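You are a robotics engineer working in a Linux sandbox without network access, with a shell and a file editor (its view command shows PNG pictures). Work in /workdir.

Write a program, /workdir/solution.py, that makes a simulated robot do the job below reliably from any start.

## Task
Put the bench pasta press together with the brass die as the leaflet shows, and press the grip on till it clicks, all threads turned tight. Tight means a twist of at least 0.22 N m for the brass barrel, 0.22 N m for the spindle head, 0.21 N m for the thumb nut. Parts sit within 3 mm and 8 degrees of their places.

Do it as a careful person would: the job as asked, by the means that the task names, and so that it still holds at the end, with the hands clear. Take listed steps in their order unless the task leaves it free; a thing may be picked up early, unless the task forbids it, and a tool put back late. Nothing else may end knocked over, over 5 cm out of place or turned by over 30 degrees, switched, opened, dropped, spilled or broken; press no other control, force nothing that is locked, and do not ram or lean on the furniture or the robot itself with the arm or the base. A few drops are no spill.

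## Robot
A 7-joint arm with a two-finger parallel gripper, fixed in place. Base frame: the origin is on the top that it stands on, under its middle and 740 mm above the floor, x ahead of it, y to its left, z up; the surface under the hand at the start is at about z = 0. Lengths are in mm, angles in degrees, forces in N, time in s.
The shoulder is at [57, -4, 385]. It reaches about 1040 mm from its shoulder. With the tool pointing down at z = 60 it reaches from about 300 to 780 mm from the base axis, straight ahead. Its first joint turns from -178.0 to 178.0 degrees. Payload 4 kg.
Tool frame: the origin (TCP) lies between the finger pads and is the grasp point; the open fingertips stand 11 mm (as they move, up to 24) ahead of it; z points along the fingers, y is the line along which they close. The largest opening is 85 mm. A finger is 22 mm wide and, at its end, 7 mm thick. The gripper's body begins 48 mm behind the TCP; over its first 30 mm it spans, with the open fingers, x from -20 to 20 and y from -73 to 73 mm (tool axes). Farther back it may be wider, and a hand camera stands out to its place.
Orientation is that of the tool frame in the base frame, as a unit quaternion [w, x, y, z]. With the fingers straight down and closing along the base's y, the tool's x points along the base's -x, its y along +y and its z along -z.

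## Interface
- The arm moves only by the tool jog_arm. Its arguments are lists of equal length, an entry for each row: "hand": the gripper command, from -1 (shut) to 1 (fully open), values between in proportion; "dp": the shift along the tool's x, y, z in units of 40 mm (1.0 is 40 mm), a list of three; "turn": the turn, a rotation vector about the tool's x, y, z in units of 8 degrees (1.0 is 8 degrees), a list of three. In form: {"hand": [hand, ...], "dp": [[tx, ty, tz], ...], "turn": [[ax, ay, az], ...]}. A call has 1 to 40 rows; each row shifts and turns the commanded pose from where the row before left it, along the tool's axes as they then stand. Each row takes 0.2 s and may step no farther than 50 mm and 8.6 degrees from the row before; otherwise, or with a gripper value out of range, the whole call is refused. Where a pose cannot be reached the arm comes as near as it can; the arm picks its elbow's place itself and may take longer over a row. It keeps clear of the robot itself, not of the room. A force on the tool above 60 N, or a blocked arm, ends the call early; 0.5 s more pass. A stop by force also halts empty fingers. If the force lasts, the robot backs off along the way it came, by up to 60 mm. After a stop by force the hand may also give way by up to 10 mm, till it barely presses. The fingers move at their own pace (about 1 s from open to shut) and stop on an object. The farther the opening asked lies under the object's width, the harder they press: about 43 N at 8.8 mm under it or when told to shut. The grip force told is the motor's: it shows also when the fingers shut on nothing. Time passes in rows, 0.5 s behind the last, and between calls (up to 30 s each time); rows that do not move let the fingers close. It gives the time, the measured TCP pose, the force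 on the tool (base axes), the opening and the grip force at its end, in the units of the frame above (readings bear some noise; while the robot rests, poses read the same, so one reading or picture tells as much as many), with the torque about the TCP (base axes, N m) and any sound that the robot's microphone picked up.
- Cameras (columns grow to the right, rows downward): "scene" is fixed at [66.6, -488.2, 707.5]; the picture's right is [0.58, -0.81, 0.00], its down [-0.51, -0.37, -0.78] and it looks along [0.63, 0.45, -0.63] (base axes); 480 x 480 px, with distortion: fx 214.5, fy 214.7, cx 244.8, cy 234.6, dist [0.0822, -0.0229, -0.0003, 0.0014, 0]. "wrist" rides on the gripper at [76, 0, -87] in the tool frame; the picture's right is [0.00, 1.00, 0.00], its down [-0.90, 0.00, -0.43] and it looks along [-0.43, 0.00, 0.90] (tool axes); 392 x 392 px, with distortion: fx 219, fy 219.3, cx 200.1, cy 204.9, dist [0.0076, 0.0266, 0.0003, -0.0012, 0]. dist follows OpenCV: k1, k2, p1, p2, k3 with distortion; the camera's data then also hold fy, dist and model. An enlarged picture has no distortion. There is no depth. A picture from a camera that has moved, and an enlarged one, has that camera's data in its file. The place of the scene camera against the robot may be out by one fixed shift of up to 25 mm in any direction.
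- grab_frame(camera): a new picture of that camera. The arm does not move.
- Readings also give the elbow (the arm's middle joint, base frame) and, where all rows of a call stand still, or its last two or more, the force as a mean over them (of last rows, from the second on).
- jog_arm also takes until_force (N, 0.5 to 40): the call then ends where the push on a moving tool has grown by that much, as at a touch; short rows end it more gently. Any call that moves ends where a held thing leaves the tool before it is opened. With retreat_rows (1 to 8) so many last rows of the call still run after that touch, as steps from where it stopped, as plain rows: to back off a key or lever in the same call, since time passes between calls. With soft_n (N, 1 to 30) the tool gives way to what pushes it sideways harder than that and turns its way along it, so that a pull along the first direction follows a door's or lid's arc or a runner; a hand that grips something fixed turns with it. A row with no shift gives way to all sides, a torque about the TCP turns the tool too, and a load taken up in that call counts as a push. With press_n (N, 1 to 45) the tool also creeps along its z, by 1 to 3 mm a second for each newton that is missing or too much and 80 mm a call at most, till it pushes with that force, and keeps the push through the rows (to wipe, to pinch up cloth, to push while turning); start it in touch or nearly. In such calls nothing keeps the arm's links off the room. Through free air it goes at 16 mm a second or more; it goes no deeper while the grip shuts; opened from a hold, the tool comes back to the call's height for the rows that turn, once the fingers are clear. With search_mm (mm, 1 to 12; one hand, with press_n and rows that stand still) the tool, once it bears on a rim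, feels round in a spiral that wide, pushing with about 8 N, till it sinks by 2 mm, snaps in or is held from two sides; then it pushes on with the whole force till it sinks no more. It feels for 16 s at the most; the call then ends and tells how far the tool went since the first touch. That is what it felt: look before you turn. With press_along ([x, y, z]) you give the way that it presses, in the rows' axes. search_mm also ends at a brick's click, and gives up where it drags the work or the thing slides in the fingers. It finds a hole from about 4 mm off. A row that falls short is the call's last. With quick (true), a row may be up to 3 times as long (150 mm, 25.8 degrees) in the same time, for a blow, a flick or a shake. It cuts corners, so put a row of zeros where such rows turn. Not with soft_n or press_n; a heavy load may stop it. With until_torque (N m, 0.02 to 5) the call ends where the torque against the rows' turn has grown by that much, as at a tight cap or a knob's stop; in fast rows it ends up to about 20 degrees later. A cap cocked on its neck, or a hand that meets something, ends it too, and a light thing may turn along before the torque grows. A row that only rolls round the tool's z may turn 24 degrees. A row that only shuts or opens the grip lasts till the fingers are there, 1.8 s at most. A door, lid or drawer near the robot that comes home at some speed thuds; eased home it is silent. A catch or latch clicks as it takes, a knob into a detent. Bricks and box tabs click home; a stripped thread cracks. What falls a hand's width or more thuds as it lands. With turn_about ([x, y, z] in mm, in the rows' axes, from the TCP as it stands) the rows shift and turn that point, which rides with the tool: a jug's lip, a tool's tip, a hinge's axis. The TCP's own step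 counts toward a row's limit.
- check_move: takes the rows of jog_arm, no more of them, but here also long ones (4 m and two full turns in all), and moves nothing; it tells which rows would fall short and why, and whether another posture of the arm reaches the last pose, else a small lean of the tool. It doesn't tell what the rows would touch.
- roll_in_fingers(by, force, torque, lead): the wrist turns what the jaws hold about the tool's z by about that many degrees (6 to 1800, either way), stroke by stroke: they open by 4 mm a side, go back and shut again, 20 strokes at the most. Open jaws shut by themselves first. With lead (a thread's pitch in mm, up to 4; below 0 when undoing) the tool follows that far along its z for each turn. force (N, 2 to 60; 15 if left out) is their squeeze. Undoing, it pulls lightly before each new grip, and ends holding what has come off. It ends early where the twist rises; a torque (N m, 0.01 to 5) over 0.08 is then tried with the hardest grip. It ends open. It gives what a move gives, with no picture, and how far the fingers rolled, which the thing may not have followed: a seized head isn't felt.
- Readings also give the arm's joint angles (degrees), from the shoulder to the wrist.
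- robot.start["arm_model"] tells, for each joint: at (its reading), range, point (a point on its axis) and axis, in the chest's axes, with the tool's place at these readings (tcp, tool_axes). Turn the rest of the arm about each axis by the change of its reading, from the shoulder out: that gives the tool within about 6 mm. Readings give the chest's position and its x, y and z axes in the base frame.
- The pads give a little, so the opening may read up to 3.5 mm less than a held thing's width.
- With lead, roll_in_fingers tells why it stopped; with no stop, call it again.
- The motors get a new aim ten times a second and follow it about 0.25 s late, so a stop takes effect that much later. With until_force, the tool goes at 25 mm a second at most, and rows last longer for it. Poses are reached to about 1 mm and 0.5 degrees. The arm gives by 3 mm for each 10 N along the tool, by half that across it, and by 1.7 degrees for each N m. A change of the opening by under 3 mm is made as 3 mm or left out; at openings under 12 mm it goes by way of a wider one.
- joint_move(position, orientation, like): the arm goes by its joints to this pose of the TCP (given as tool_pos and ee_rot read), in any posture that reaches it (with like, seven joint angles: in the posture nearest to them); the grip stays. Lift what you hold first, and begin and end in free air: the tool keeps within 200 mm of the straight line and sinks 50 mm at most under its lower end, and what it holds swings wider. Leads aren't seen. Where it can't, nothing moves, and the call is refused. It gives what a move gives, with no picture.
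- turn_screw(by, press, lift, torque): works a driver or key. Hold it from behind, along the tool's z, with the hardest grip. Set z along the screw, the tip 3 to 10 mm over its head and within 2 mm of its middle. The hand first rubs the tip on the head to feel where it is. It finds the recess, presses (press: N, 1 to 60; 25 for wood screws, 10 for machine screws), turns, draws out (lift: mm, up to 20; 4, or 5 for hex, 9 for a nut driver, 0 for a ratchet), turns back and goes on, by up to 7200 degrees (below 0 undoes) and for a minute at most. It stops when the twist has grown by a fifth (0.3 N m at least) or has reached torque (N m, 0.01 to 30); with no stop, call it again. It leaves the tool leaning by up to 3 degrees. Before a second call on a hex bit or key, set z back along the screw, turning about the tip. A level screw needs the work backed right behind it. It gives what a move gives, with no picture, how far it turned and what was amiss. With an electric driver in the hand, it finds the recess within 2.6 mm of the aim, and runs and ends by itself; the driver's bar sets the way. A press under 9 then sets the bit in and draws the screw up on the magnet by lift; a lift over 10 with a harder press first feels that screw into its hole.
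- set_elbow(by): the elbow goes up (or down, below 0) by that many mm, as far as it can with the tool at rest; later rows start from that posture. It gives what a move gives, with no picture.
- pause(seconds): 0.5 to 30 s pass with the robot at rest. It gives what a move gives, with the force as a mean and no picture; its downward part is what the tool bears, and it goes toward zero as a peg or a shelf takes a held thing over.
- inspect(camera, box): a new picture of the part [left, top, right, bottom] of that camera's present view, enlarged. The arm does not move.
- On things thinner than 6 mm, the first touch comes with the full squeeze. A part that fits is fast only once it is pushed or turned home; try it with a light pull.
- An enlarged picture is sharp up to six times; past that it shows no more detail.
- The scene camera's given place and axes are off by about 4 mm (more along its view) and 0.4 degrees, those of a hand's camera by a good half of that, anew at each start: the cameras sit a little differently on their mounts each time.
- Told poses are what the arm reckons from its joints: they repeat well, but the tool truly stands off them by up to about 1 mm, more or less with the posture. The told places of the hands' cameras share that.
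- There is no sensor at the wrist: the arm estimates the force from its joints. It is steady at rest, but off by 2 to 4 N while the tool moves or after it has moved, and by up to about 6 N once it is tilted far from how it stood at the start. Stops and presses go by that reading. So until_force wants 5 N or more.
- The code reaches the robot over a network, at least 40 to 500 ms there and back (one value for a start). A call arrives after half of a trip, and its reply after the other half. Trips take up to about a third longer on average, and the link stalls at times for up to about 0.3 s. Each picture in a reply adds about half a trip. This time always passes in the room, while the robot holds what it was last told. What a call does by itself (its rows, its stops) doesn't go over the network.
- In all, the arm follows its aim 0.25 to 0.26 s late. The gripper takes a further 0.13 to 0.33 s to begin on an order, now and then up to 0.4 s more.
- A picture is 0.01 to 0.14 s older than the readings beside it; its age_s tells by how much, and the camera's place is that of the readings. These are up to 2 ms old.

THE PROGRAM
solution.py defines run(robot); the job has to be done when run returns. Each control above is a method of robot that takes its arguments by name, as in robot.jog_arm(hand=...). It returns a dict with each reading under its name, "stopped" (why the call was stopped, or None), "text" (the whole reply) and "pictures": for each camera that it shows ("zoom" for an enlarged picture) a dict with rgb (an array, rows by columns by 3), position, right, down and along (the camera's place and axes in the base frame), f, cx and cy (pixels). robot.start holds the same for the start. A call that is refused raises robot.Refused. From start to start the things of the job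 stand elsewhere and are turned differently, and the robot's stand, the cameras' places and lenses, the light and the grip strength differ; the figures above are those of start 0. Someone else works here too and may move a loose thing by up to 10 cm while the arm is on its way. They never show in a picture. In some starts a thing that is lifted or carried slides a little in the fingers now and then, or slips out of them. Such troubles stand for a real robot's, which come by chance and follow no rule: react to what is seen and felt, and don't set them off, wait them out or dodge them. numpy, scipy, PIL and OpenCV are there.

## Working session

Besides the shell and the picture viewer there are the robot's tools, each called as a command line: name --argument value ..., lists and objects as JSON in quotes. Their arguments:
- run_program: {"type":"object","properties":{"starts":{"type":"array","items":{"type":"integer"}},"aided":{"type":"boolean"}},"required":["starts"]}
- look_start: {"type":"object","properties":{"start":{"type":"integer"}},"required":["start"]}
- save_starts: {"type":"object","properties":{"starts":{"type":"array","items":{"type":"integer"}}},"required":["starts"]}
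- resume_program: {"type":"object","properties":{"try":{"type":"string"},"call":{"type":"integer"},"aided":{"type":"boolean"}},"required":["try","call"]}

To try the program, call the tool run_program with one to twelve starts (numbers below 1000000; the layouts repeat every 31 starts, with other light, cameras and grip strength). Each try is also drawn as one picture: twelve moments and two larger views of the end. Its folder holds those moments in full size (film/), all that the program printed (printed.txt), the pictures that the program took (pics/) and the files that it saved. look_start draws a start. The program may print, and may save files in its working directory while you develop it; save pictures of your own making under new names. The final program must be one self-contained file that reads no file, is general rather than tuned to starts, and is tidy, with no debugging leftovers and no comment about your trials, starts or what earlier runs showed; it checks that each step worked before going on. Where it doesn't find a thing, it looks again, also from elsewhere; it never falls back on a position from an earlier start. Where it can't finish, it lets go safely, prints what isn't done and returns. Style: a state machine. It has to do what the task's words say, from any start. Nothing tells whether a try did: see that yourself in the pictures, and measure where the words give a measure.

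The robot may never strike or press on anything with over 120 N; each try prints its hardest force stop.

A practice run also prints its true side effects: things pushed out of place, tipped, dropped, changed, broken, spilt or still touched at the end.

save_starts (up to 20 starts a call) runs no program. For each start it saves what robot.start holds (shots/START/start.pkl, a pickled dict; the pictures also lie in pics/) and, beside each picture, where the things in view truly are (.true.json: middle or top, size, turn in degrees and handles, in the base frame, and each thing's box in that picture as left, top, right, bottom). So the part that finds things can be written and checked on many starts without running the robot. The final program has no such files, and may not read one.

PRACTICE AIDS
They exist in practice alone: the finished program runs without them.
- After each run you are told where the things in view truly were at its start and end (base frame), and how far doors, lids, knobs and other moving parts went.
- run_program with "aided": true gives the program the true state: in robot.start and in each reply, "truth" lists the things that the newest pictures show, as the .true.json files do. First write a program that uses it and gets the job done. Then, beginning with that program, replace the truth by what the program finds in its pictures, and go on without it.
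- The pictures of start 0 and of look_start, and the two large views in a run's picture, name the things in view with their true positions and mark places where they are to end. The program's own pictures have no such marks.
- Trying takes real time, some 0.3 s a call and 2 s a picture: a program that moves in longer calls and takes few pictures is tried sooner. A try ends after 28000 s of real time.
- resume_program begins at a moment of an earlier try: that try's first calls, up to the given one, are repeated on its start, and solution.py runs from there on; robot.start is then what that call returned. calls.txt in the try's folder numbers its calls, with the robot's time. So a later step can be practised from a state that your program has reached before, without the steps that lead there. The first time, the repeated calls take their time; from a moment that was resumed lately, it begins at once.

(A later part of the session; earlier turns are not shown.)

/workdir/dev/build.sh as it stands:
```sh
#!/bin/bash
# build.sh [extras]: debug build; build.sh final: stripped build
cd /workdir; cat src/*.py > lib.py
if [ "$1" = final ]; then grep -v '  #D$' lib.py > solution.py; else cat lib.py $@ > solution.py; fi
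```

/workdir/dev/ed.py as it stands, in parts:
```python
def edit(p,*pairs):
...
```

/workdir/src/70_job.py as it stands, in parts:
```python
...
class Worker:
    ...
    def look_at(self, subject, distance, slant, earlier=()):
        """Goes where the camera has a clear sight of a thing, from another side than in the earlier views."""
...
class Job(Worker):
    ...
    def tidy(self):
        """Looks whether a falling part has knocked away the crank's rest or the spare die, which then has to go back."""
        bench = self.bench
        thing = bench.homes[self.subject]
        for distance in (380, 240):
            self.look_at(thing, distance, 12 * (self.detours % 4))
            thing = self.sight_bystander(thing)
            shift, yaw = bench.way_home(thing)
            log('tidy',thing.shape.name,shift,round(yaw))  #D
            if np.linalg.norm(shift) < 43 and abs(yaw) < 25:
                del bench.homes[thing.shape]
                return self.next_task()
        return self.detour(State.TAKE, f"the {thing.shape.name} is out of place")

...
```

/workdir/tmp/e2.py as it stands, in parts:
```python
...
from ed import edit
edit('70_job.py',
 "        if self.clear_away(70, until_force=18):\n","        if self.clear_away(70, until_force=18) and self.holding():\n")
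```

```bash
cd /workdir && cat /tmp/bash_jobs.1000/4ddb73085cc2/stdout; for s in 190 168 180 175; do echo == $s; awk '/===== TIDY/{p=1} p' runs/052_start$s/log.txt | cut -c1-170 | head -40; done; cat dev/dm.py
```

```text
31
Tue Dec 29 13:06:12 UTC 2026
== 190
===== TIDY 7 t 1373.3 call 438
>> 439 joint_move {} 0 1378.3 [279.7, 38.2, 287.2] [0.1, -0.5, -0.2] -0.02 42.3 [-3, 7, -4, 126, -7, 58, 154] {}
spot 441 blue die score 0.52 len 328
spot 441 [231.4  54.1  15. ] ('blue die', array([233.7,  64.3,   9. ]), 0.52, 40)
tidy blue die [-1.3  1.1 -0. ] 0
===== TIDY 7 t 1378.3 call 441
>> 442 joint_move {} 0 1381.7 [279.1, 38.1, 346.9] [-0.9, 0.2, -1.3] -0.22 42.3 [-3, 1, -4, 119, -7, 71, 152] {}
>> 443 joint_move {} 0 1385.5 [543.1, -313.2, 343.9] [-1.6, 2.3, -1.8] -0.01 42.3 [-40, 41, 0, 59, -13, 82, 102] {}
>> 444 joint_move {} 0 1387.0 [543.2, -312.2, 283.8] [-2.6, 1.2, -0.6] 0.11 42.3 [-40, 43, -1, 66, -13, 73, 104] {}
rest? [([570.0, -266.0], 0.42, 422), ([597.0, -284.0], 0.14, 511), ([572.0, -273.0], 0.01, 423)]
rest? [([499.0, -69.0], 0.08, 426), ([538.0, -68.0], 0.12, 489), ([528.0, -75.0], 0.03, 450)]
rest? [([570.0, -266.0], 0.47, 422), ([583.0, -298.0], 0.18, 517), ([605.0, -286.0], 0.02, 475)]
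rest? [([633.0, -10.0], 0.0, 0), ([639.0, -23.0], 0.0, 0), ([636.0, -14.0], 0.0, 0)]
rest? [([361.0, -343.0], 0.0, 245), ([361.0, -344.0], 0.0, 289), ([360.0, -342.0], 0.0, 330)]
rest? [([386.0, -382.0], 0.0, 0), ([388.0, -400.0], 0.0, 0), ([379.0, -388.0], 0.0, 0)]
rest? [([590.0, -291.0], 0.15, 532), ([610.0, -307.0], 0.24, 458), ([621.0, -284.0], 0.02, 497)]
rest? [([812.0, -149.0], 0.01, 220), ([852.0, -171.0], 0.0, 216), ([842.0, -167.0], 0.01, 279)]
SETBACK the crank rest is not where it stood
===== RECOVER 7 t 1387.0 call 453
>> 454 pause {'seconds': 2} 0 1397.4 [543.2, -312.2, 284.2] [-2.5, 1.1, -0.4] 0.16 42.3 [-40, 43, -1, 66, -13, 73, 104] {}
===== TIDY 7 t 1397.4 call 454
>> 455 joint_move {} 0 1399.5 [514.5, -361.0, 266.7] [-2.2, 1.9, -3.0] 0.01 42.3 [-51, 50, -2, 61, -23, 79, 117] {}
rest? [([571.0, -266.0], 0.47, 511), ([546.0, -246.0], 0.18, 518), ([548.0, -259.0], 0.07, 511)]
rest 456 crank rest score 0.0 len 0 [ 570.8 -266.     6. ]
tidy crank rest [-0.5  0.7 -0. ] 0
===== FINISH 7 t 1399.5 call 457
>> 458 jog_arm {} 5 1402.8 [514.8, -361.7, 327.1] [-1.8, 1.8, -2.8] -0.24 42.3 [-51, 47, -2, 55, -22, 87, 113] {}
== 168
===== TIDY 7 t 1208.8 call 450
>> 451 joint_move {} 0 1210.8 [476.4, 220.4, 427.8] [0.9, 0.8, -0.5] -0.02 42.2 [43, 16, 0, 89, 26, 69, 99] {}
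>> 452 joint_move {} 0 1214.6 [135.2, 139.8, 278.1] [0.5, -0.5, -2.3] -0.07 42.2 [8, 25, -68, 127, 17, 68, 151] {}
spot 454 thumb nut score 0.0 len 0
spot 454 [130.5  98.9  15. ] None
spot 455 thumb nut score 0.0 len 0
spot 455 [140.2  15.1  15. ] None
spot 456 thumb nut score 0.0 len 0
spot 456 [118.2 110.2   9. ] None
SETBACK the blue die is not where it stood
===== RECOVER 7 t 1214.6 call 456
>> 457 pause {'seconds': 2} 0 1218.2 [135.4, 140.0, 278.1] [0.4, -0.6, -2.4] -0.06 42.2 [8, 25, -68, 127, 17, 68, 151] {}
===== TIDY 7 t 1218.2 call 457
>> 458 joint_move {} 0 1220.1 [173.2, 206.3, 269.1] [-0.3, -0.1, -3.7] 0.05 42.2 [23, 32, -53, 114, 18, 72, 153] {}
spot 460 thumb nut score 0.0 len 0
spot 460 [138.  102.5  15. ] None
spot 461 thumb nut score 0.0 len 0
spot 461 [-61.3 229.2  15. ] None
spot 462 thumb nut score 0.0 len 0
spot 462 [  7.4 228.6  15. ] None
spot 463 thumb nut score 0.0 len 0
spot 463 [118.2 110.2   9. ] None
SETBACK the blue die is not where it stood
===== RECOVER 7 t 1220.1 call 463
>> 464 pause {'seconds': 2} 0 1223.9 [173.9, 206.2, 269.6] [-0.2, 0.0, -3.8] 0.01 42.2 [23, 31, -53, 114, 18, 72, 153] {}
===== TIDY 7 t 1223.9 call 464
>> 465 joint_move {} 0 1225.7 [262.8, 193.8, 237.8] [-1.2, -0.3, -3.2] 0.01 42.2 [14, 45, -39, 99, 13, 81, 151] {}
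spot 467 blue die score 0.73 len 234
spot 467 [136.1 111.6  15. ] ('blue die', array([120.4, 108.5,   9. ]), 0.73, 77)
spot 468 thumb nut score 0.0 len 0
spot 468 [342.1 187.7  15. ] None
spot 469 thumb nut score 0.0 len 0
spot 469 [264.3 255.2  15. ] None
spot 470 thumb nut score 0.0 len 0
spot 470 [ 44.9 227.2  15. ] None
spot 471 thumb nut score 0.0 len 0
spot 471 [-56.6 227.   15. ] None
tidy blue die [-2.2  1.7 -0. ] 0
===== TIDY 7 t 1225.7 call 471
>> 472 joint_move {} 0 1229.1 [262.2, 193.2, 357.7] [-0.3, -1.5, -2.4] -0.23 42.2 [10, 35, -44, 91, 7, 98, 152] {}
== 180
===== TIDY 7 t 1335.3 call 435
>> 436 joint_move {} 0 1340.5 [217.3, 135.2, 287.0] [0.7, -0.8, 0.0] -0.03 42.2 [25, 5, -6, 128, -7, 58, 154] {}
spot 438 thumb nut score 0.0 len 0
spot 438 [148.2 -95.2  15. ] None
spot 439 thumb nut score 0.0 len 0
spot 439 [ 248.7 -121.5   15. ] None
spot 440 blue die score 0.53 len 325
spot 440 [160.4 123.3  15. ] ('blue die', array([163.8, 134.3,   9. ]), 0.53, 42)
spot 441 thumb nut score 0.0 len 0
spot 441 [ 331.1 -103.4   15. ] None
spot 442 thumb nut score 0.0 len 0
spot 442 [138.3  67.7  15. ] None
spot 443 thumb nut score 0.0 len 0
spot 443 [106.1 235.1  15. ] None
tidy blue die [-0.5  0.4 -0. ] 0
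===== TIDY 7 t 1340.5 call 443
>> 444 joint_move {} 0 1346.0 [231.0, 134.9, 345.6] [0.5, -0.2, -0.4] 0.17 42.2 [24, 1, -5, 120, -6, 71, 154] {}
>> 445 joint_move {} 0 1349.7 [500.2, -251.6, 344.2] [0.2, -0.5, 0.2] 0.07 42.2 [-36, 35, 0, 70, -11, 82, 129] {}
>> 446 joint_move {} 0 1351.1 [500.0, -251.5, 284.0] [0.5, -0.7, -0.9] 0.22 42.2 [-37, 38, -1, 77, -11, 73, 130] {}
rest? [([500.0, -197.0], 0.79, 421), ([521.0, -221.0], 0.23, 518), ([523.0, -204.0], 0.04, 373)]
rest 447 crank rest score 0.0 len 0 [ 499.8 -196.7    6. ]
tidy crank rest [-0.1 -0.3 -0. ] 0
===== FINISH 7 t 1351.1 call 448
>> 449 jog_arm {} 5 1354.0 [499.1, -251.4, 344.7] [0.6, -0.7, 0.0] 0.07 42.2 [-37, 35, -1, 71, -10, 82, 128] {}
== 175
===== TIDY 7 t 1219.6 call 412
>> 413 joint_move {} 0 1223.6 [376.6, -195.7, 343.8] [1.2, -0.4, -2.5] -0.02 42.0 [-34, 6, 6, 114, -12, 50, 46] {}
>> 414 joint_move {} 0 1225.1 [376.8, -195.7, 284.4] [2.8, 0.1, -0.9] 0.06 42.0 [-38, 11, 1, 121, -14, 38, 49] {}
rest? [([430.0, -197.0], 0.52, 421), ([425.0, -159.0], 0.05, 512), ([441.0, -200.0], 0.02, 503)]
rest 415 crank rest score 0.0 len 0 [ 430.5 -196.7    6. ]
tidy crank rest [ 0.8  1.5 -0. ] 1
===== FINISH 7 t 1225.1 call 416
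>> 417 jog_arm {} 5 1227.8 [376.4, -195.2, 344.2] [1.3, 0.5, -2.4] -0.17 42.0 [-37, 6, 2, 114, -11, 50, 45] {}
import sys,glob,cv2,numpy as np
# dm.py RUN COLS SIZE n1 n2 ... -> tmp/m.png
run=glob.glob(f'/workdir/runs/{sys.argv[1]}*')+glob.glob(f'/workdir/data/r{sys.argv[1]}*'); cols,size=int(sys.argv[2]),int(sys.argv[3]); ims=[]
for n in sys.argv[4:]:
    r=run[0]
    if ':' in n: a,n=n.split(':'); r=sorted(glob.glob(f'/workdir/runs/{a}*'))[0]
    k,_,tag=n.partition('_')
    f=sorted(glob.glob(f'{r}/dbg/{int(k):03d}_{tag}*.jpg')) or glob.glob(f'{r}/pics/{int(k):03d}_*.png')
    ims.append(cv2.resize(cv2.imread(f[0]),(size,size),interpolation=cv2.INTER_AREA))
while len(ims)%cols: ims.append(ims[0]*0)
cv2.imwrite('/workdir/tmp/m.png',np.vstack([np.hstack(ims[i:i+cols]) for i in range(0,len(ims),cols)]))
```

```bash
cd /workdir && python - <<'E'
import glob,cv2,numpy as np
L=[('190',440),('190',441),('190',445),('190',456),('168',453),('168',456),('168',459),('168',463),('175',415),('175',416),('180',440),('180',447)]
ims=[]
for s,n in L:
    r=f'runs/052_start{s}'
    f=sorted(glob.glob(f'{r}/dbg/{n:03d}_*.jpg')) or glob.glob(f'{r}/pics/{n:03d}_*.png')
    im=cv2.resize(cv2.imread(f[0]),(320,320)) if f else np.zeros((320,320,3),'u1')
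    cv2.putText(im,f'{s}:{n}',(3,312),0,.5,(0,255,255),1); ims.append(im)
cv2.imwrite('tmp/m.png',np.vstack([np.hstack(ims[i:i+4]) for i in range(0,12,4)]))
E
```

```text
(no output)
```

View /workdir/tmp/m.png

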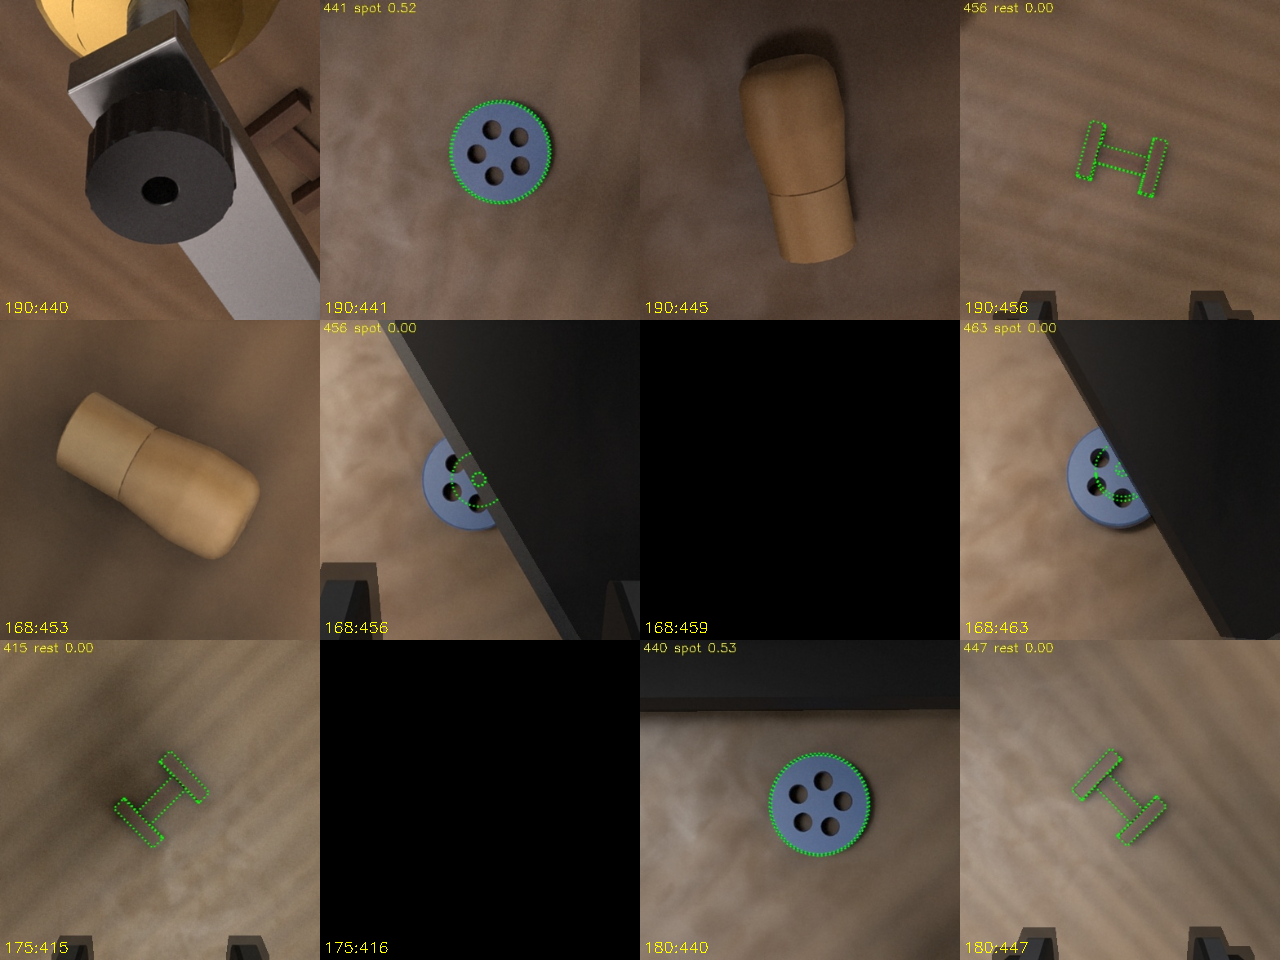

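```bash
cd /workdir && python - <<'E'
import sys; sys.path.insert(0,'dev')
from ed import edit
edit('70_job.py',"self.look_at(thing, distance, 12 * (self.detours % 4))","self.look_at(thing, distance, 25 + 10 * (self.detours % 3))")
E
dev/build.sh dev/t_tidy.py; sed -n '/def viewpoints/,/^$/p' src/60_plan.py
```

```text
def viewpoints(point, distance, slant):
    """Tool poses whose camera sees a point clear of the fingers, with how far each is from the distance and slant asked."""
    tools, misses = [], []
    for side in range(0, 360, 30):
        for lean in (-50, -38, -25, -12, 0, 12, 25, 38, 50):
            for aside in (2, 13, 24):
                for far in (distance, distance + 70, distance + 160):
                    axes = turn(Z, side) @ turn(Y, aside - lean) @ DOWN
                    eye = point + far * turn(Z, side) @ turn(Y, -lean) @ Z
                    tools.append(pose(eye - axes @ CAMERA_PLACE, axes))
                    misses.append(abs(abs(lean) - slant) / 12 + (far - distance) / 80 + abs(aside - 13) / 60)
    return np.array(tools), np.array(misses)
```

run_program --starts '[26,13,4,25]' --aided true

```text
start 26: the program ran to its end; ended at 140 s after 83 calls; force stops 0; side effects: none; picture: runs/053_start26/film.png
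truly, at the start (base frame, mm): brass die middle [382.0, 140.0, 9.0], turned -9.0 degrees; piston middle [195.0, 358.0, 21.0], turned -57.0 degrees; crank arm middle [670.0, 94.0, 14.0], turned 179.0 degrees; brass barrel middle [230.0, 174.0, 33.0], turned -33.0 degrees; spindle head middle [732.0, 290.0, 19.0], turned 10.0 degrees; thumb nut middle [571.0, 271.0, 10.0], turned -22.0 degrees; wooden grip middle [486.0, 292.0, 13.0], turned -99.0 degrees; crank rest middle [542.0, 165.0, 6.0], turned 0.0 degrees
truly, at the end (base frame, mm): brass die middle [382.0, 140.0, 9.0], turned -9.0 degrees; piston middle [195.0, 358.0, 21.0], turned -57.0 degrees; crank arm middle [670.0, 94.0, 14.0], turned 179.0 degrees; brass barrel middle [230.0, 174.0, 33.0], turned -33.0 degrees; spindle head middle [732.0, 290.0, 19.0], turned 10.0 degrees; thumb nut middle [571.0, 271.0, 10.0], turned -22.0 degrees; wooden grip middle [486.0, 292.0, 13.0], turned -99.0 degrees; leaflet middle [334.0, 559.0, 133.0], turned 2.0 degrees; crank rest middle [542.0, 163.0, 6.0], turned 1.0 degrees
homes [('crank rest', [541.0, 164.0, 6.0])]
away [('crank rest', [535.0, 89.0, 6.0])]
phase 2 at 107 detours 2
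The press is together: its threads are tight and the grip has clicked on.

start 13: the program ran to its end; ended at 96 s after 48 calls; force stops 0; side effects: none; picture: runs/053_start13/film.png
truly, at the start (base frame, mm): brass die middle [340.0, 154.0, 9.0], turned 4.0 degrees; piston middle [220.0, 204.0, 21.0], turned 0.0 degrees; crank arm middle [624.0, 235.0, 14.0], turned 166.0 degrees; brass barrel middle [317.0, 6.0, 33.0], turned 68.0 degrees; spindle head middle [679.0, 358.0, 19.0], turned -154.0 degrees; thumb nut middle [499.0, 161.0, 10.0], turned 174.0 degrees; wooden grip middle [761.0, 161.0, 13.0], turned 89.0 degrees; crank rest middle [592.0, 115.0, 6.0], turned 0.0 degrees; leaflet middle [394.0, 507.0, 133.0], turned 2.0 degrees
truly, at the end (base frame, mm): brass die middle [340.0, 154.0, 9.0], turned 4.0 degrees; piston middle [220.0, 204.0, 21.0], turned 0.0 degrees; crank arm middle [624.0, 235.0, 14.0], turned 166.0 degrees; brass barrel middle [317.0, 6.0, 33.0], turned 68.0 degrees; spindle head middle [679.0, 358.0, 19.0], turned -154.0 degrees; thumb nut middle [499.0, 161.0, 10.0], turned 174.0 degrees; wooden grip middle [761.0, 161.0, 13.0], turned 89.0 degrees; blue die middle [120.0, 110.0, 9.0], turned 0.0 degrees; crank rest middle [592.0, 115.0, 6.0], turned 0.0 degrees; leaflet middle [394.0, 507.0, 133.0], turned 2.0 degrees
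homes [('blue die', [120.0, 110.0, 9.0]), ('crank rest', [592.0, 116.0, 6.0])]
away [('blue die', [240.0, 135.0, 9.0]), ('crank rest', [499.0, 28.0, 6.0])]
Not done: brass die, brass barrel, piston, spindle head, crank arm, thumb nut; the blue die is out of place.

start 4: the program ran to its end; ended at 255 s after 156 calls; force stops 0; side effects: none; picture: runs/053_start4/film.png
truly, at the start (base frame, mm): brass die middle [471.0, -283.0, 9.0], turned -79.0 degrees; piston middle [319.0, 273.0, 21.0], turned 58.0 degrees; crank arm middle [574.0, 52.0, 14.0], turned 140.0 degrees; brass barrel middle [253.0, 171.0, 33.0], turned 142.0 degrees; spindle head middle [633.0, -144.0, 19.0], turned -44.0 degrees; thumb nut middle [375.0, -47.0, 10.0], turned 77.0 degrees; wooden grip middle [684.0, -227.0, 13.0], turned -139.0 degrees; leaflet middle [669.0, 191.0, 133.0], turned -42.0 degrees; crank rest middle [571.0, -266.0, 6.0], turned -45.0 degrees; blue die middle [233.0, 64.0, 9.0], turned -45.0 degrees
truly, at the end (base frame, mm): brass die middle [471.0, -283.0, 9.0], turned -79.0 degrees; piston middle [319.0, 273.0, 21.0], turned 58.0 degrees; crank arm middle [574.0, 52.0, 14.0], turned 140.0 degrees; brass barrel middle [253.0, 171.0, 33.0], turned 142.0 degrees; spindle head middle [633.0, -144.0, 19.0], turned -44.0 degrees; thumb nut middle [375.0, -47.0, 10.0], turned 77.0 degrees; wooden grip middle [684.0, -227.0, 13.0], turned -139.0 degrees; crank rest middle [571.0, -265.0, 6.0], turned -45.0 degrees; leaflet middle [669.0, 191.0, 133.0], turned -42.0 degrees
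homes [('blue die', [232.0, 65.0, 9.0]), ('crank rest', [570.0, -265.0, 6.0])]
away [('blue die', [323.0, 70.0, 9.0]), ('crank rest', [486.0, -169.0, 6.0])]
phase 2 at 168 detours 4
The press is together: its threads are tight and the grip has clicked on.

start 25: the program ran to its end; ended at 325 s after 146 calls; force stops 0; side effects: none; picture: runs/053_start25/film.png
truly, at the start (base frame, mm): brass die middle [216.0, 339.0, 9.0], turned -122.0 degrees; piston middle [311.0, -105.0, 21.0], turned 141.0 degrees; crank arm middle [568.0, -133.0, 14.0], turned 45.0 degrees; brass barrel middle [362.0, -7.0, 33.0], turned 84.0 degrees; spindle head middle [440.0, -103.0, 19.0], turned -147.0 degrees; thumb nut middle [618.0, -267.0, 10.0], turned -31.0 degrees; wooden grip middle [713.0, -249.0, 13.0], turned 132.0 degrees; leaflet middle [558.0, 284.0, 133.0], turned -47.0 degrees; crank rest middle [500.0, -196.0, 6.0], turned -45.0 degrees
truly, at the end (base frame, mm): brass die middle [216.0, 339.0, 9.0], turned -122.0 degrees; piston middle [311.0, -105.0, 21.0], turned 141.0 degrees; crank arm middle [568.0, -133.0, 14.0], turned 45.0 degrees; brass barrel middle [362.0, -7.0, 33.0], turned 84.0 degrees; spindle head middle [440.0, -103.0, 19.0], turned -147.0 degrees; thumb nut middle [618.0, -267.0, 10.0], turned -31.0 degrees; wooden grip middle [713.0, -249.0, 13.0], turned 132.0 degrees; crank rest middle [500.0, -197.0, 6.0], turned -45.0 degrees; leaflet middle [558.0, 284.0, 133.0], turned -47.0 degrees
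homes [('blue die', [162.0, 133.0, 9.0]), ('crank rest', [501.0, -197.0, 6.0])]
away [('blue die', [277.0, 191.0, 9.0]), ('crank rest', [594.0, -196.0, 6.0])]
phase 2 at 194 detours 4
The press is together: its threads are tight and the grip has clicked on.
```

```bash
cd /workdir && dev/build.sh final && python dev/lint.py; md5sum solution.py; cp solution.py data/final_b.py; rm -rf data/src_b; cp -r src data/src_b; grep -n "#D\|log(\|note(" solution.py | head
```

```text
blank runs [] prints ['print("The press is together: its threads are tight and ', 'print(f"Not done: {\', \'.join(missing) or \'tidying up\'}; ']
bc034cb7a9364420f19e09b797f29048  solution.py
457:    rounds = max(1, math.ceil(math.log(max(reach / finest, 1), 1.7)))
494:    colour = np.log(cv2.GaussianBlur(view.rgb.astype(np.float32), (0, 0), 0.7) + 8)
1644:    def note(self, thing):
1824:                    bench.note(thing)
```

run_program --starts '[192,193,194,195,196,197,198,199,200,201,202,203]'

```text
start 192: the program ran to its end; ended at 1173 s after 427 calls; force stops 0; side effects: none; picture: runs/054_start192/film.png
truly, at the start (base frame, mm): brass die middle [2.0, 450.0, 9.0], turned -167.0 degrees; piston middle [145.0, 318.0, 21.0], turned -116.0 degrees; crank arm middle [649.0, 218.0, 14.0], turned -106.0 degrees; brass barrel middle [228.0, 281.0, 33.0], turned -90.0 degrees; spindle head middle [738.0, 168.0, 19.0], turned -129.0 degrees; thumb nut middle [749.0, 401.0, 10.0], turned 82.0 degrees; wooden grip middle [459.0, 354.0, 13.0], turned -62.0 degrees; crank rest middle [569.0, 259.0, 6.0], turned 18.0 degrees; leaflet middle [390.0, 599.0, 133.0], turned 4.0 degrees
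truly, at the end (base frame, mm): crank arm middle [377.0, 320.0, 258.0], turned 28.0 degrees; brass barrel middle [340.0, 300.0, 138.0], turned -61.0 degrees; spindle head middle [340.0, 300.0, 220.0], turned 118.0 degrees; thumb nut middle [340.0, 300.0, 264.0], turned 35.0 degrees; wooden grip middle [418.0, 341.0, 280.0], turned -60.0 degrees; leaflet middle [390.0, 599.0, 133.0], turned 4.0 degrees
The press is together: its threads are tight and the grip has clicked on.

start 193: the program ran to its end; ended at 1147 s after 386 calls; force stops 0; side effects: none; picture: runs/054_start193/film.png
truly, at the start (base frame, mm): brass die middle [748.0, 319.0, 9.0], turned -180.0 degrees; piston middle [638.0, 104.0, 21.0], turned -51.0 degrees; crank arm middle [458.0, -37.0, 14.0], turned -72.0 degrees; brass barrel middle [710.0, 197.0, 33.0], turned 36.0 degrees; spindle head middle [483.0, 244.0, 19.0], turned 113.0 degrees; thumb nut middle [234.0, 105.0, 10.0], turned 26.0 degrees; wooden grip middle [402.0, -166.0, 13.0], turned -151.0 degrees
truly, at the end (base frame, mm): crank arm middle [469.0, 52.0, 258.0], turned -143.0 degrees; brass barrel middle [502.0, 78.0, 138.0], turned 150.0 degrees; spindle head middle [502.0, 78.0, 220.0], turned -52.0 degrees; thumb nut middle [502.0, 78.0, 264.0], turned -71.0 degrees; wooden grip middle [432.0, 24.0, 280.0], turned -91.0 degrees; crank rest middle [369.0, -72.0, 6.0], turned -119.0 degrees
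The press is together: its threads are tight and the grip has clicked on.

start 194: the program ran to its end; ended at 1444 s after 454 calls; force stops 0; side effects: none; picture: runs/054_start194/film.png
truly, at the start (base frame, mm): brass die middle [177.0, 427.0, 9.0], turned 11.0 degrees; piston middle [222.0, 321.0, 21.0], turned 41.0 degrees; crank arm middle [535.0, 444.0, 14.0], turned 149.0 degrees; brass barrel middle [372.0, 227.0, 33.0], turned -12.0 degrees; spindle head middle [763.0, 221.0, 19.0], turned -36.0 degrees; thumb nut middle [518.0, 287.0, 10.0], turned 113.0 degrees; wooden grip middle [524.0, 49.0, 13.0], turned -96.0 degrees; crank rest middle [592.0, 215.0, 6.0], turned 0.0 degrees
truly, at the end (base frame, mm): crank arm middle [432.0, 300.0, 258.0], turned -1.0 degrees; brass barrel middle [390.0, 300.0, 138.0], turned 169.0 degrees; spindle head middle [390.0, 300.0, 220.0], turned 180.0 degrees; thumb nut middle [390.0, 300.0, 264.0], turned 127.0 degrees; wooden grip middle [478.0, 299.0, 280.0], turned -128.0 degrees; crank rest middle [592.0, 215.0, 6.0], turned 0.0 degrees
The press is together: its threads are tight and the grip has clicked on.

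start 195: the program ran to its end; ended at 1135 s after 383 calls; force stops 0; side effects: none; picture: runs/054_start195/film.png
truly, at the start (base frame, mm): brass die middle [254.0, 367.0, 9.0], turned 159.0 degrees; piston middle [244.0, 197.0, 21.0], turned -134.0 degrees; crank arm middle [647.0, 315.0, 23.0], turned 172.0 degrees; brass barrel middle [358.0, 39.0, 33.0], turned 120.0 degrees; spindle head middle [487.0, 254.0, 19.0], turned -174.0 degrees; thumb nut middle [350.0, 258.0, 10.0], turned 49.0 degrees; wooden grip middle [753.0, 279.0, 13.0], turned 140.0 degrees
truly, at the end (base frame, mm): crank arm middle [431.0, 308.0, 258.0], turned 11.0 degrees; brass barrel middle [390.0, 300.0, 138.0], turned -60.0 degrees; spindle head middle [390.0, 300.0, 220.0], turned -78.0 degrees; thumb nut middle [390.0, 300.0, 264.0], turned 56.0 degrees; wooden grip middle [476.0, 316.0, 280.0], turned 110.0 degrees; leaflet middle [488.0, 555.0, 133.0], turned -11.0 degrees; crank rest middle [602.0, 299.0, 6.0], turned -38.0 degrees
The press is together: its threads are tight and the grip has clicked on.

start 196: the program ran to its end; ended at 1138 s after 397 calls; force stops 0; side effects: none; picture: runs/054_start196/film.png
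truly, at the start (base frame, mm): brass die middle [38.0, 371.0, 9.0], turned -16.0 degrees; piston middle [383.0, 233.0, 21.0], turned -15.0 degrees; crank arm middle [727.0, 143.0, 14.0], turned -77.0 degrees; brass barrel middle [162.0, 311.0, 33.0], turned 25.0 degrees; spindle head middle [473.0, 252.0, 19.0], turned -118.0 degrees; thumb nut middle [620.0, 159.0, 10.0], turned -179.0 degrees; wooden grip middle [524.0, 389.0, 13.0], turned 98.0 degrees; crank rest middle [592.0, 215.0, 6.0], turned 0.0 degrees; leaflet middle [320.0, 562.0, 133.0], turned 6.0 degrees; blue die middle [120.0, 210.0, 9.0], turned 0.0 degrees
truly, at the end (base frame, mm): crank arm middle [429.0, 282.0, 254.0], turned -25.0 degrees; brass barrel middle [390.0, 300.0, 138.0], turned -44.0 degrees; spindle head middle [390.0, 300.0, 220.0], turned -114.0 degrees; thumb nut middle [584.0, 190.0, 10.0], turned -113.0 degrees; wooden grip middle [524.0, 389.0, 13.0], turned 98.0 degrees; crank rest middle [592.0, 215.0, 6.0], turned 0.0 degrees; leaflet middle [320.0, 562.0, 133.0], turned 6.0 degrees
Not done: thumb nut, wooden grip; the thumb nut can't be reached.

start 197: the program ran to its end; ended at 1242 s after 451 calls; force stops 0; side effects: none; picture: runs/054_start197/film.png
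truly, at the start (base frame, mm): brass die middle [296.0, -185.0, 9.0], turned 104.0 degrees; piston middle [386.0, -187.0, 21.0], turned 160.0 degrees; crank arm middle [70.0, -409.0, 14.0], turned -26.0 degrees; brass barrel middle [280.0, -79.0, 33.0], turned -10.0 degrees; spindle head middle [136.0, -284.0, 19.0], turned -70.0 degrees; thumb nut middle [219.0, -425.0, 10.0], turned 127.0 degrees; wooden grip middle [318.0, -540.0, 13.0], turned -98.0 degrees
truly, at the end (base frame, mm): crank arm middle [255.0, -382.0, 258.0], turned -83.0 degrees; brass barrel middle [250.0, -340.0, 138.0], turned 15.0 degrees; spindle head middle [250.0, -340.0, 220.0], turned -172.0 degrees; thumb nut middle [250.0, -340.0, 264.0], turned 112.0 degrees; wooden grip middle [261.0, -427.0, 280.0], turned 65.0 degrees; crank rest middle [165.0, -542.0, 6.0], turned -90.0 degrees
The press is together: its threads are tight and the grip has clicked on.

start 198: the program ran to its end; ended at 1103 s after 386 calls; force stops 0; side effects: none; picture: runs/054_start198/film.png
truly, at the start (base frame, mm): brass die middle [608.0, 339.0, 9.0], turned -7.0 degrees; piston middle [789.0, 383.0, 21.0], turned 60.0 degrees; crank arm middle [394.0, -158.0, 14.0], turned -57.0 degrees; brass barrel middle [700.0, 259.0, 33.0], turned 57.0 degrees; spindle head middle [453.0, -20.0, 19.0], turned 75.0 degrees; thumb nut middle [607.0, 201.0, 10.0], turned -77.0 degrees; wooden grip middle [421.0, 269.0, 13.0], turned 75.0 degrees; crank rest middle [370.0, 66.0, 6.0], turned -135.0 degrees
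truly, at the end (base frame, mm): crank arm middle [535.0, 129.0, 258.0], turned -153.0 degrees; brass barrel middle [573.0, 148.0, 138.0], turned -78.0 degrees; spindle head middle [573.0, 148.0, 220.0], turned -62.0 degrees; thumb nut middle [573.0, 148.0, 264.0], turned -78.0 degrees; wooden grip middle [494.0, 109.0, 280.0], turned 120.0 degrees; crank rest middle [370.0, 66.0, 6.0], turned -135.0 degrees
The press is together: its threads are tight and the grip has clicked on.

start 199: the program ran to its end; ended at 1243 s after 430 calls; force stops 0; side effects: none; picture: runs/054_start199/film.png
truly, at the start (base frame, mm): brass die middle [340.0, 154.0, 9.0], turned 4.0 degrees; piston middle [220.0, 204.0, 21.0], turned 0.0 degrees; crank arm middle [624.0, 235.0, 14.0], turned 166.0 degrees; brass barrel middle [317.0, 6.0, 33.0], turned 68.0 degrees; spindle head middle [679.0, 358.0, 19.0], turned -154.0 degrees; thumb nut middle [499.0, 161.0, 10.0], turned 174.0 degrees; wooden grip middle [761.0, 161.0, 13.0], turned 89.0 degrees; crank rest middle [592.0, 115.0, 6.0], turned 0.0 degrees
truly, at the end (base frame, mm): crank arm middle [430.0, 210.0, 258.0], turned 14.0 degrees; brass barrel middle [390.0, 200.0, 138.0], turned 118.0 degrees; spindle head middle [390.0, 200.0, 220.0], turned -75.0 degrees; thumb nut middle [390.0, 200.0, 264.0], turned 178.0 degrees; wooden grip middle [475.0, 222.0, 280.0], turned 106.0 degrees
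The press is together: its threads are tight and the grip has clicked on.

start 200: the program ran to its end; ended at 1405 s after 433 calls; force stops 0; side effects: none; picture: runs/054_start200/film.png
truly, at the start (base frame, mm): brass die middle [93.0, 331.0, 9.0], turned -113.0 degrees; piston middle [-109.0, 458.0, 21.0], turned -127.0 degrees; crank arm middle [244.0, 435.0, 14.0], turned 47.0 degrees; brass barrel middle [-43.0, 366.0, 33.0], turned 167.0 degrees; spindle head middle [116.0, 490.0, 19.0], turned 86.0 degrees; thumb nut middle [336.0, 610.0, 10.0], turned 26.0 degrees; wooden grip middle [409.0, 719.0, 13.0], turned -171.0 degrees; crank rest middle [267.0, 571.0, 6.0], turned 45.0 degrees; leaflet middle [-103.0, 723.0, 133.0], turned 44.0 degrees; blue die middle [-64.0, 233.0, 9.0], turned 45.0 degrees
truly, at the end (base frame, mm): crank arm middle [80.0, 527.0, 258.0], turned 67.0 degrees; brass barrel middle [64.0, 488.0, 138.0], turned 0.0 degrees; spindle head middle [64.0, 488.0, 220.0], turned 158.0 degrees; thumb nut middle [64.0, 488.0, 264.0], turned 59.0 degrees; wooden grip middle [98.0, 569.0, 280.0], turned -59.0 degrees; crank rest middle [267.0, 571.0, 6.0], turned 45.0 degrees; leaflet middle [-103.0, 723.0, 133.0], turned 44.0 degrees
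The press is together: its threads are tight and the grip has clicked on.

start 201: the program ran to its end; ended at 1207 s after 413 calls; force stops 0; side effects: none; picture: runs/054_start201/film.png
truly, at the start (base frame, mm): brass die middle [304.0, 312.0, 9.0], turned -45.0 degrees; piston middle [18.0, 436.0, 21.0], turned -11.0 degrees; crank arm middle [333.0, 185.0, 14.0], turned -172.0 degrees; brass barrel middle [171.0, 398.0, 33.0], turned 144.0 degrees; spindle head middle [536.0, 290.0, 19.0], turned -59.0 degrees; thumb nut middle [610.0, 129.0, 10.0], turned 171.0 degrees; wooden grip middle [702.0, 331.0, 13.0], turned -154.0 degrees; leaflet middle [295.0, 596.0, 133.0], turned -5.0 degrees; blue die middle [120.0, 210.0, 9.0], turned 0.0 degrees
truly, at the end (base frame, mm): crank arm middle [431.0, 310.0, 258.0], turned 13.0 degrees; brass barrel middle [390.0, 300.0, 138.0], turned -51.0 degrees; spindle head middle [390.0, 300.0, 220.0], turned 14.0 degrees; thumb nut middle [390.0, 300.0, 264.0], turned -174.0 degrees; wooden grip middle [476.0, 320.0, 280.0], turned -33.0 degrees; crank rest middle [592.0, 215.0, 6.0], turned 0.0 degrees
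The press is together: its threads are tight and the grip has clicked on.

start 202: the program ran to its end; ended at 1204 s after 442 calls; force stops 0; side effects: none; picture: runs/054_start202/film.png
truly, at the start (base frame, mm): brass die middle [303.0, 49.0, 9.0], turned 124.0 degrees; piston middle [193.0, 328.0, 21.0], turned -47.0 degrees; crank arm middle [480.0, 175.0, 14.0], turned 107.0 degrees; brass barrel middle [257.0, 174.0, 33.0], turned -12.0 degrees; spindle head middle [659.0, 260.0, 19.0], turned 5.0 degrees; thumb nut middle [650.0, -33.0, 10.0], turned -155.0 degrees; wooden grip middle [484.0, 351.0, 13.0], turned 71.0 degrees; leaflet middle [333.0, 510.0, 133.0], turned 2.0 degrees; blue die middle [120.0, 110.0, 9.0], turned 0.0 degrees
truly, at the end (base frame, mm): crank arm middle [420.0, 171.0, 258.0], turned -45.0 degrees; brass barrel middle [390.0, 200.0, 138.0], turned 137.0 degrees; spindle head middle [390.0, 200.0, 220.0], turned 46.0 degrees; thumb nut middle [390.0, 200.0, 264.0], turned -177.0 degrees; wooden grip middle [452.0, 138.0, 280.0], turned -83.0 degrees; crank rest middle [592.0, 115.0, 6.0], turned 0.0 degrees; leaflet middle [333.0, 510.0, 133.0], turned 2.0 degrees
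The press is together: its threads are tight and the grip has clicked on.

start 203: the program ran to its end; ended at 1157 s after 415 calls; force stops 0; side effects: none; picture: runs/054_start203/film.png
truly, at the start (base frame, mm): brass die middle [312.0, 124.0, 9.0], turned 124.0 degrees; piston middle [343.0, -31.0, 21.0], turned -152.0 degrees; crank arm middle [496.0, -176.0, 14.0], turned -122.0 degrees; brass barrel middle [256.0, -75.0, 33.0], turned 125.0 degrees; spindle head middle [661.0, -274.0, 19.0], turned 37.0 degrees; thumb nut middle [543.0, -219.0, 10.0], turned 140.0 degrees; wooden grip middle [367.0, -358.0, 13.0], turned -63.0 degrees; leaflet middle [630.0, -8.0, 133.0], turned -50.0 degrees; crank rest middle [500.0, -337.0, 6.0], turned -45.0 degrees
truly, at the end (base frame, mm): crank arm middle [458.0, -145.0, 258.0], turned -16.0 degrees; brass barrel middle [417.0, -134.0, 138.0], turned 61.0 degrees; spindle head middle [417.0, -134.0, 220.0], turned -105.0 degrees; thumb nut middle [417.0, -134.0, 264.0], turned 156.0 degrees; wooden grip middle [502.0, -158.0, 280.0], turned -135.0 degrees; leaflet middle [630.0, -8.0, 133.0], turned -50.0 degrees
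The press is together: its threads are tight and the grip has clicked on.
```

```bash
cd /workdir && md5sum solution.py data/final_b.py && cat dev/seq.py && wc -l runs/054_start196/calls.txt && awk 'NR>=285' runs/054_start196/calls.txt | cut -c1-150
```

```text
bc034cb7a9364420f19e09b797f29048  solution.py
bc034cb7a9364420f19e09b797f29048  data/final_b.py
import glob,cv2,sys,numpy as np
# seq.py RUN FIRST LAST COLS SIZE: zoom pictures by call number; red label = a pause came just before
run,a,b,cols,size=sys.argv[1],*map(int,sys.argv[2:6])
L=[l.split() for l in open(f'/workdir/runs/{run}/calls.txt')]
ins=[int(l[0]) for l in L if l[-1]=='inspect']; pa=[int(l[0]) for l in L if l[-1]=='pause']; P=sorted(glob.glob(f'/workdir/runs/{run}/pics/*_zoom.png')); ims=[]
for k,(n,f) in enumerate(zip(ins,P)):
    if a<=n<=b:
        im=cv2.resize(cv2.imread(f),(size,size),interpolation=cv2.INTER_AREA)
        cv2.putText(im,str(n),(3,14),0,.5,(0,0,255) if any(ins[k-1]<p<n for p in pa) else (0,255,255),1); ims.append(im)
ims+=[ims[0]*0]*(-len(ims)%cols)
cv2.imwrite('/workdir/tmp/m.png',np.vstack([np.hstack(ims[k:k+cols]) for k in range(0,len(ims),cols)]))
392 runs/054_start196/calls.txt
285 801.7 s joint_move
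286 801.9 s inspect
287 819.5 s jog_arm
288 822.2 s pause
289 824.8 s joint_move
290 825.0 s inspect
291 825.5 s inspect
292 826.3 s inspect
293 829.0 s joint_move
294 829.2 s inspect
295 843.4 s jog_arm
296 846.2 s pause
297 848.7 s joint_move
298 848.9 s inspect
299 849.4 s inspect
300 850.2 s inspect
301 852.8 s joint_move
302 853.1 s inspect
303 865.9 s jog_arm
304 868.6 s pause
305 871.2 s joint_move
306 871.4 s inspect
307 871.9 s inspect
308 872.6 s inspect
309 875.2 s joint_move
310 875.5 s inspect
311 889.1 s jog_arm
312 891.8 s pause
313 894.3 s joint_move
314 894.6 s inspect
315 895.0 s inspect
316 895.9 s inspect
317 898.5 s joint_move
318 898.8 s inspect
319 911.6 s jog_arm
320 914.4 s pause
321 916.8 s joint_move
322 917.0 s inspect
323 917.5 s inspect
324 918.2 s inspect
325 920.8 s joint_move
326 921.1 s inspect
327 934.6 s jog_arm
328 937.4 s pause
329 939.9 s joint_move
330 940.2 s inspect
331 940.6 s inspect
332 941.5 s inspect
333 944.2 s joint_move
334 944.4 s inspect
335 960.5 s jog_arm
336 963.2 s pause
337 965.7 s joint_move
338 966.0 s inspect
339 966.5 s inspect
340 967.4 s inspect
341 970.0 s joint_move
342 970.2 s inspect
343 987.5 s jog_arm
344 990.3 s pause
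345 992.8 s joint_move
346 993.0 s inspect
347 993.5 s inspect
348 994.5 s inspect
349 997.1 s joint_move
350 997.4 s inspect
351 1012.0 s jog_arm
352 1014.8 s pause
353 1017.3 s joint_move
354 1017.5 s inspect
355 1018.0 s inspect
356 1018.8 s inspect
357 1021.4 s joint_move
358 1021.7 s inspect
359 1036.3 s jog_arm
360 1039.0 s pause
361 1041.6 s joint_move
362 1041.9 s inspect
363 1042.4 s inspect
364 1043.4 s inspect
365 1046.1 s joint_move
366 1046.4 s inspect
367 1064.0 s jog_arm
368 1066.8 s pause
369 1069.2 s joint_move
370 1069.5 s inspect
371 1070.0 s inspect
372 1070.8 s inspect
373 1073.4 s joint_move
374 1073.7 s inspect
375 1090.7 s jog_arm
376 1093.4 s pause
377 1095.9 s joint_move
378 1096.1 s inspect
379 1096.6 s inspect
380 1097.4 s inspect
381 1100.1 s joint_move
382 1100.3 s inspect
383 1113.5 s jog_arm
384 1116.3 s pause
385 1118.8 s joint_move
386 1119.1 s inspect
387 1119.6 s inspect
388 1120.4 s inspect
389 1123.1 s joint_move
390 1123.4 s inspect
391 1136.0 s jog_arm
392 1137.8 s jog_arm
```

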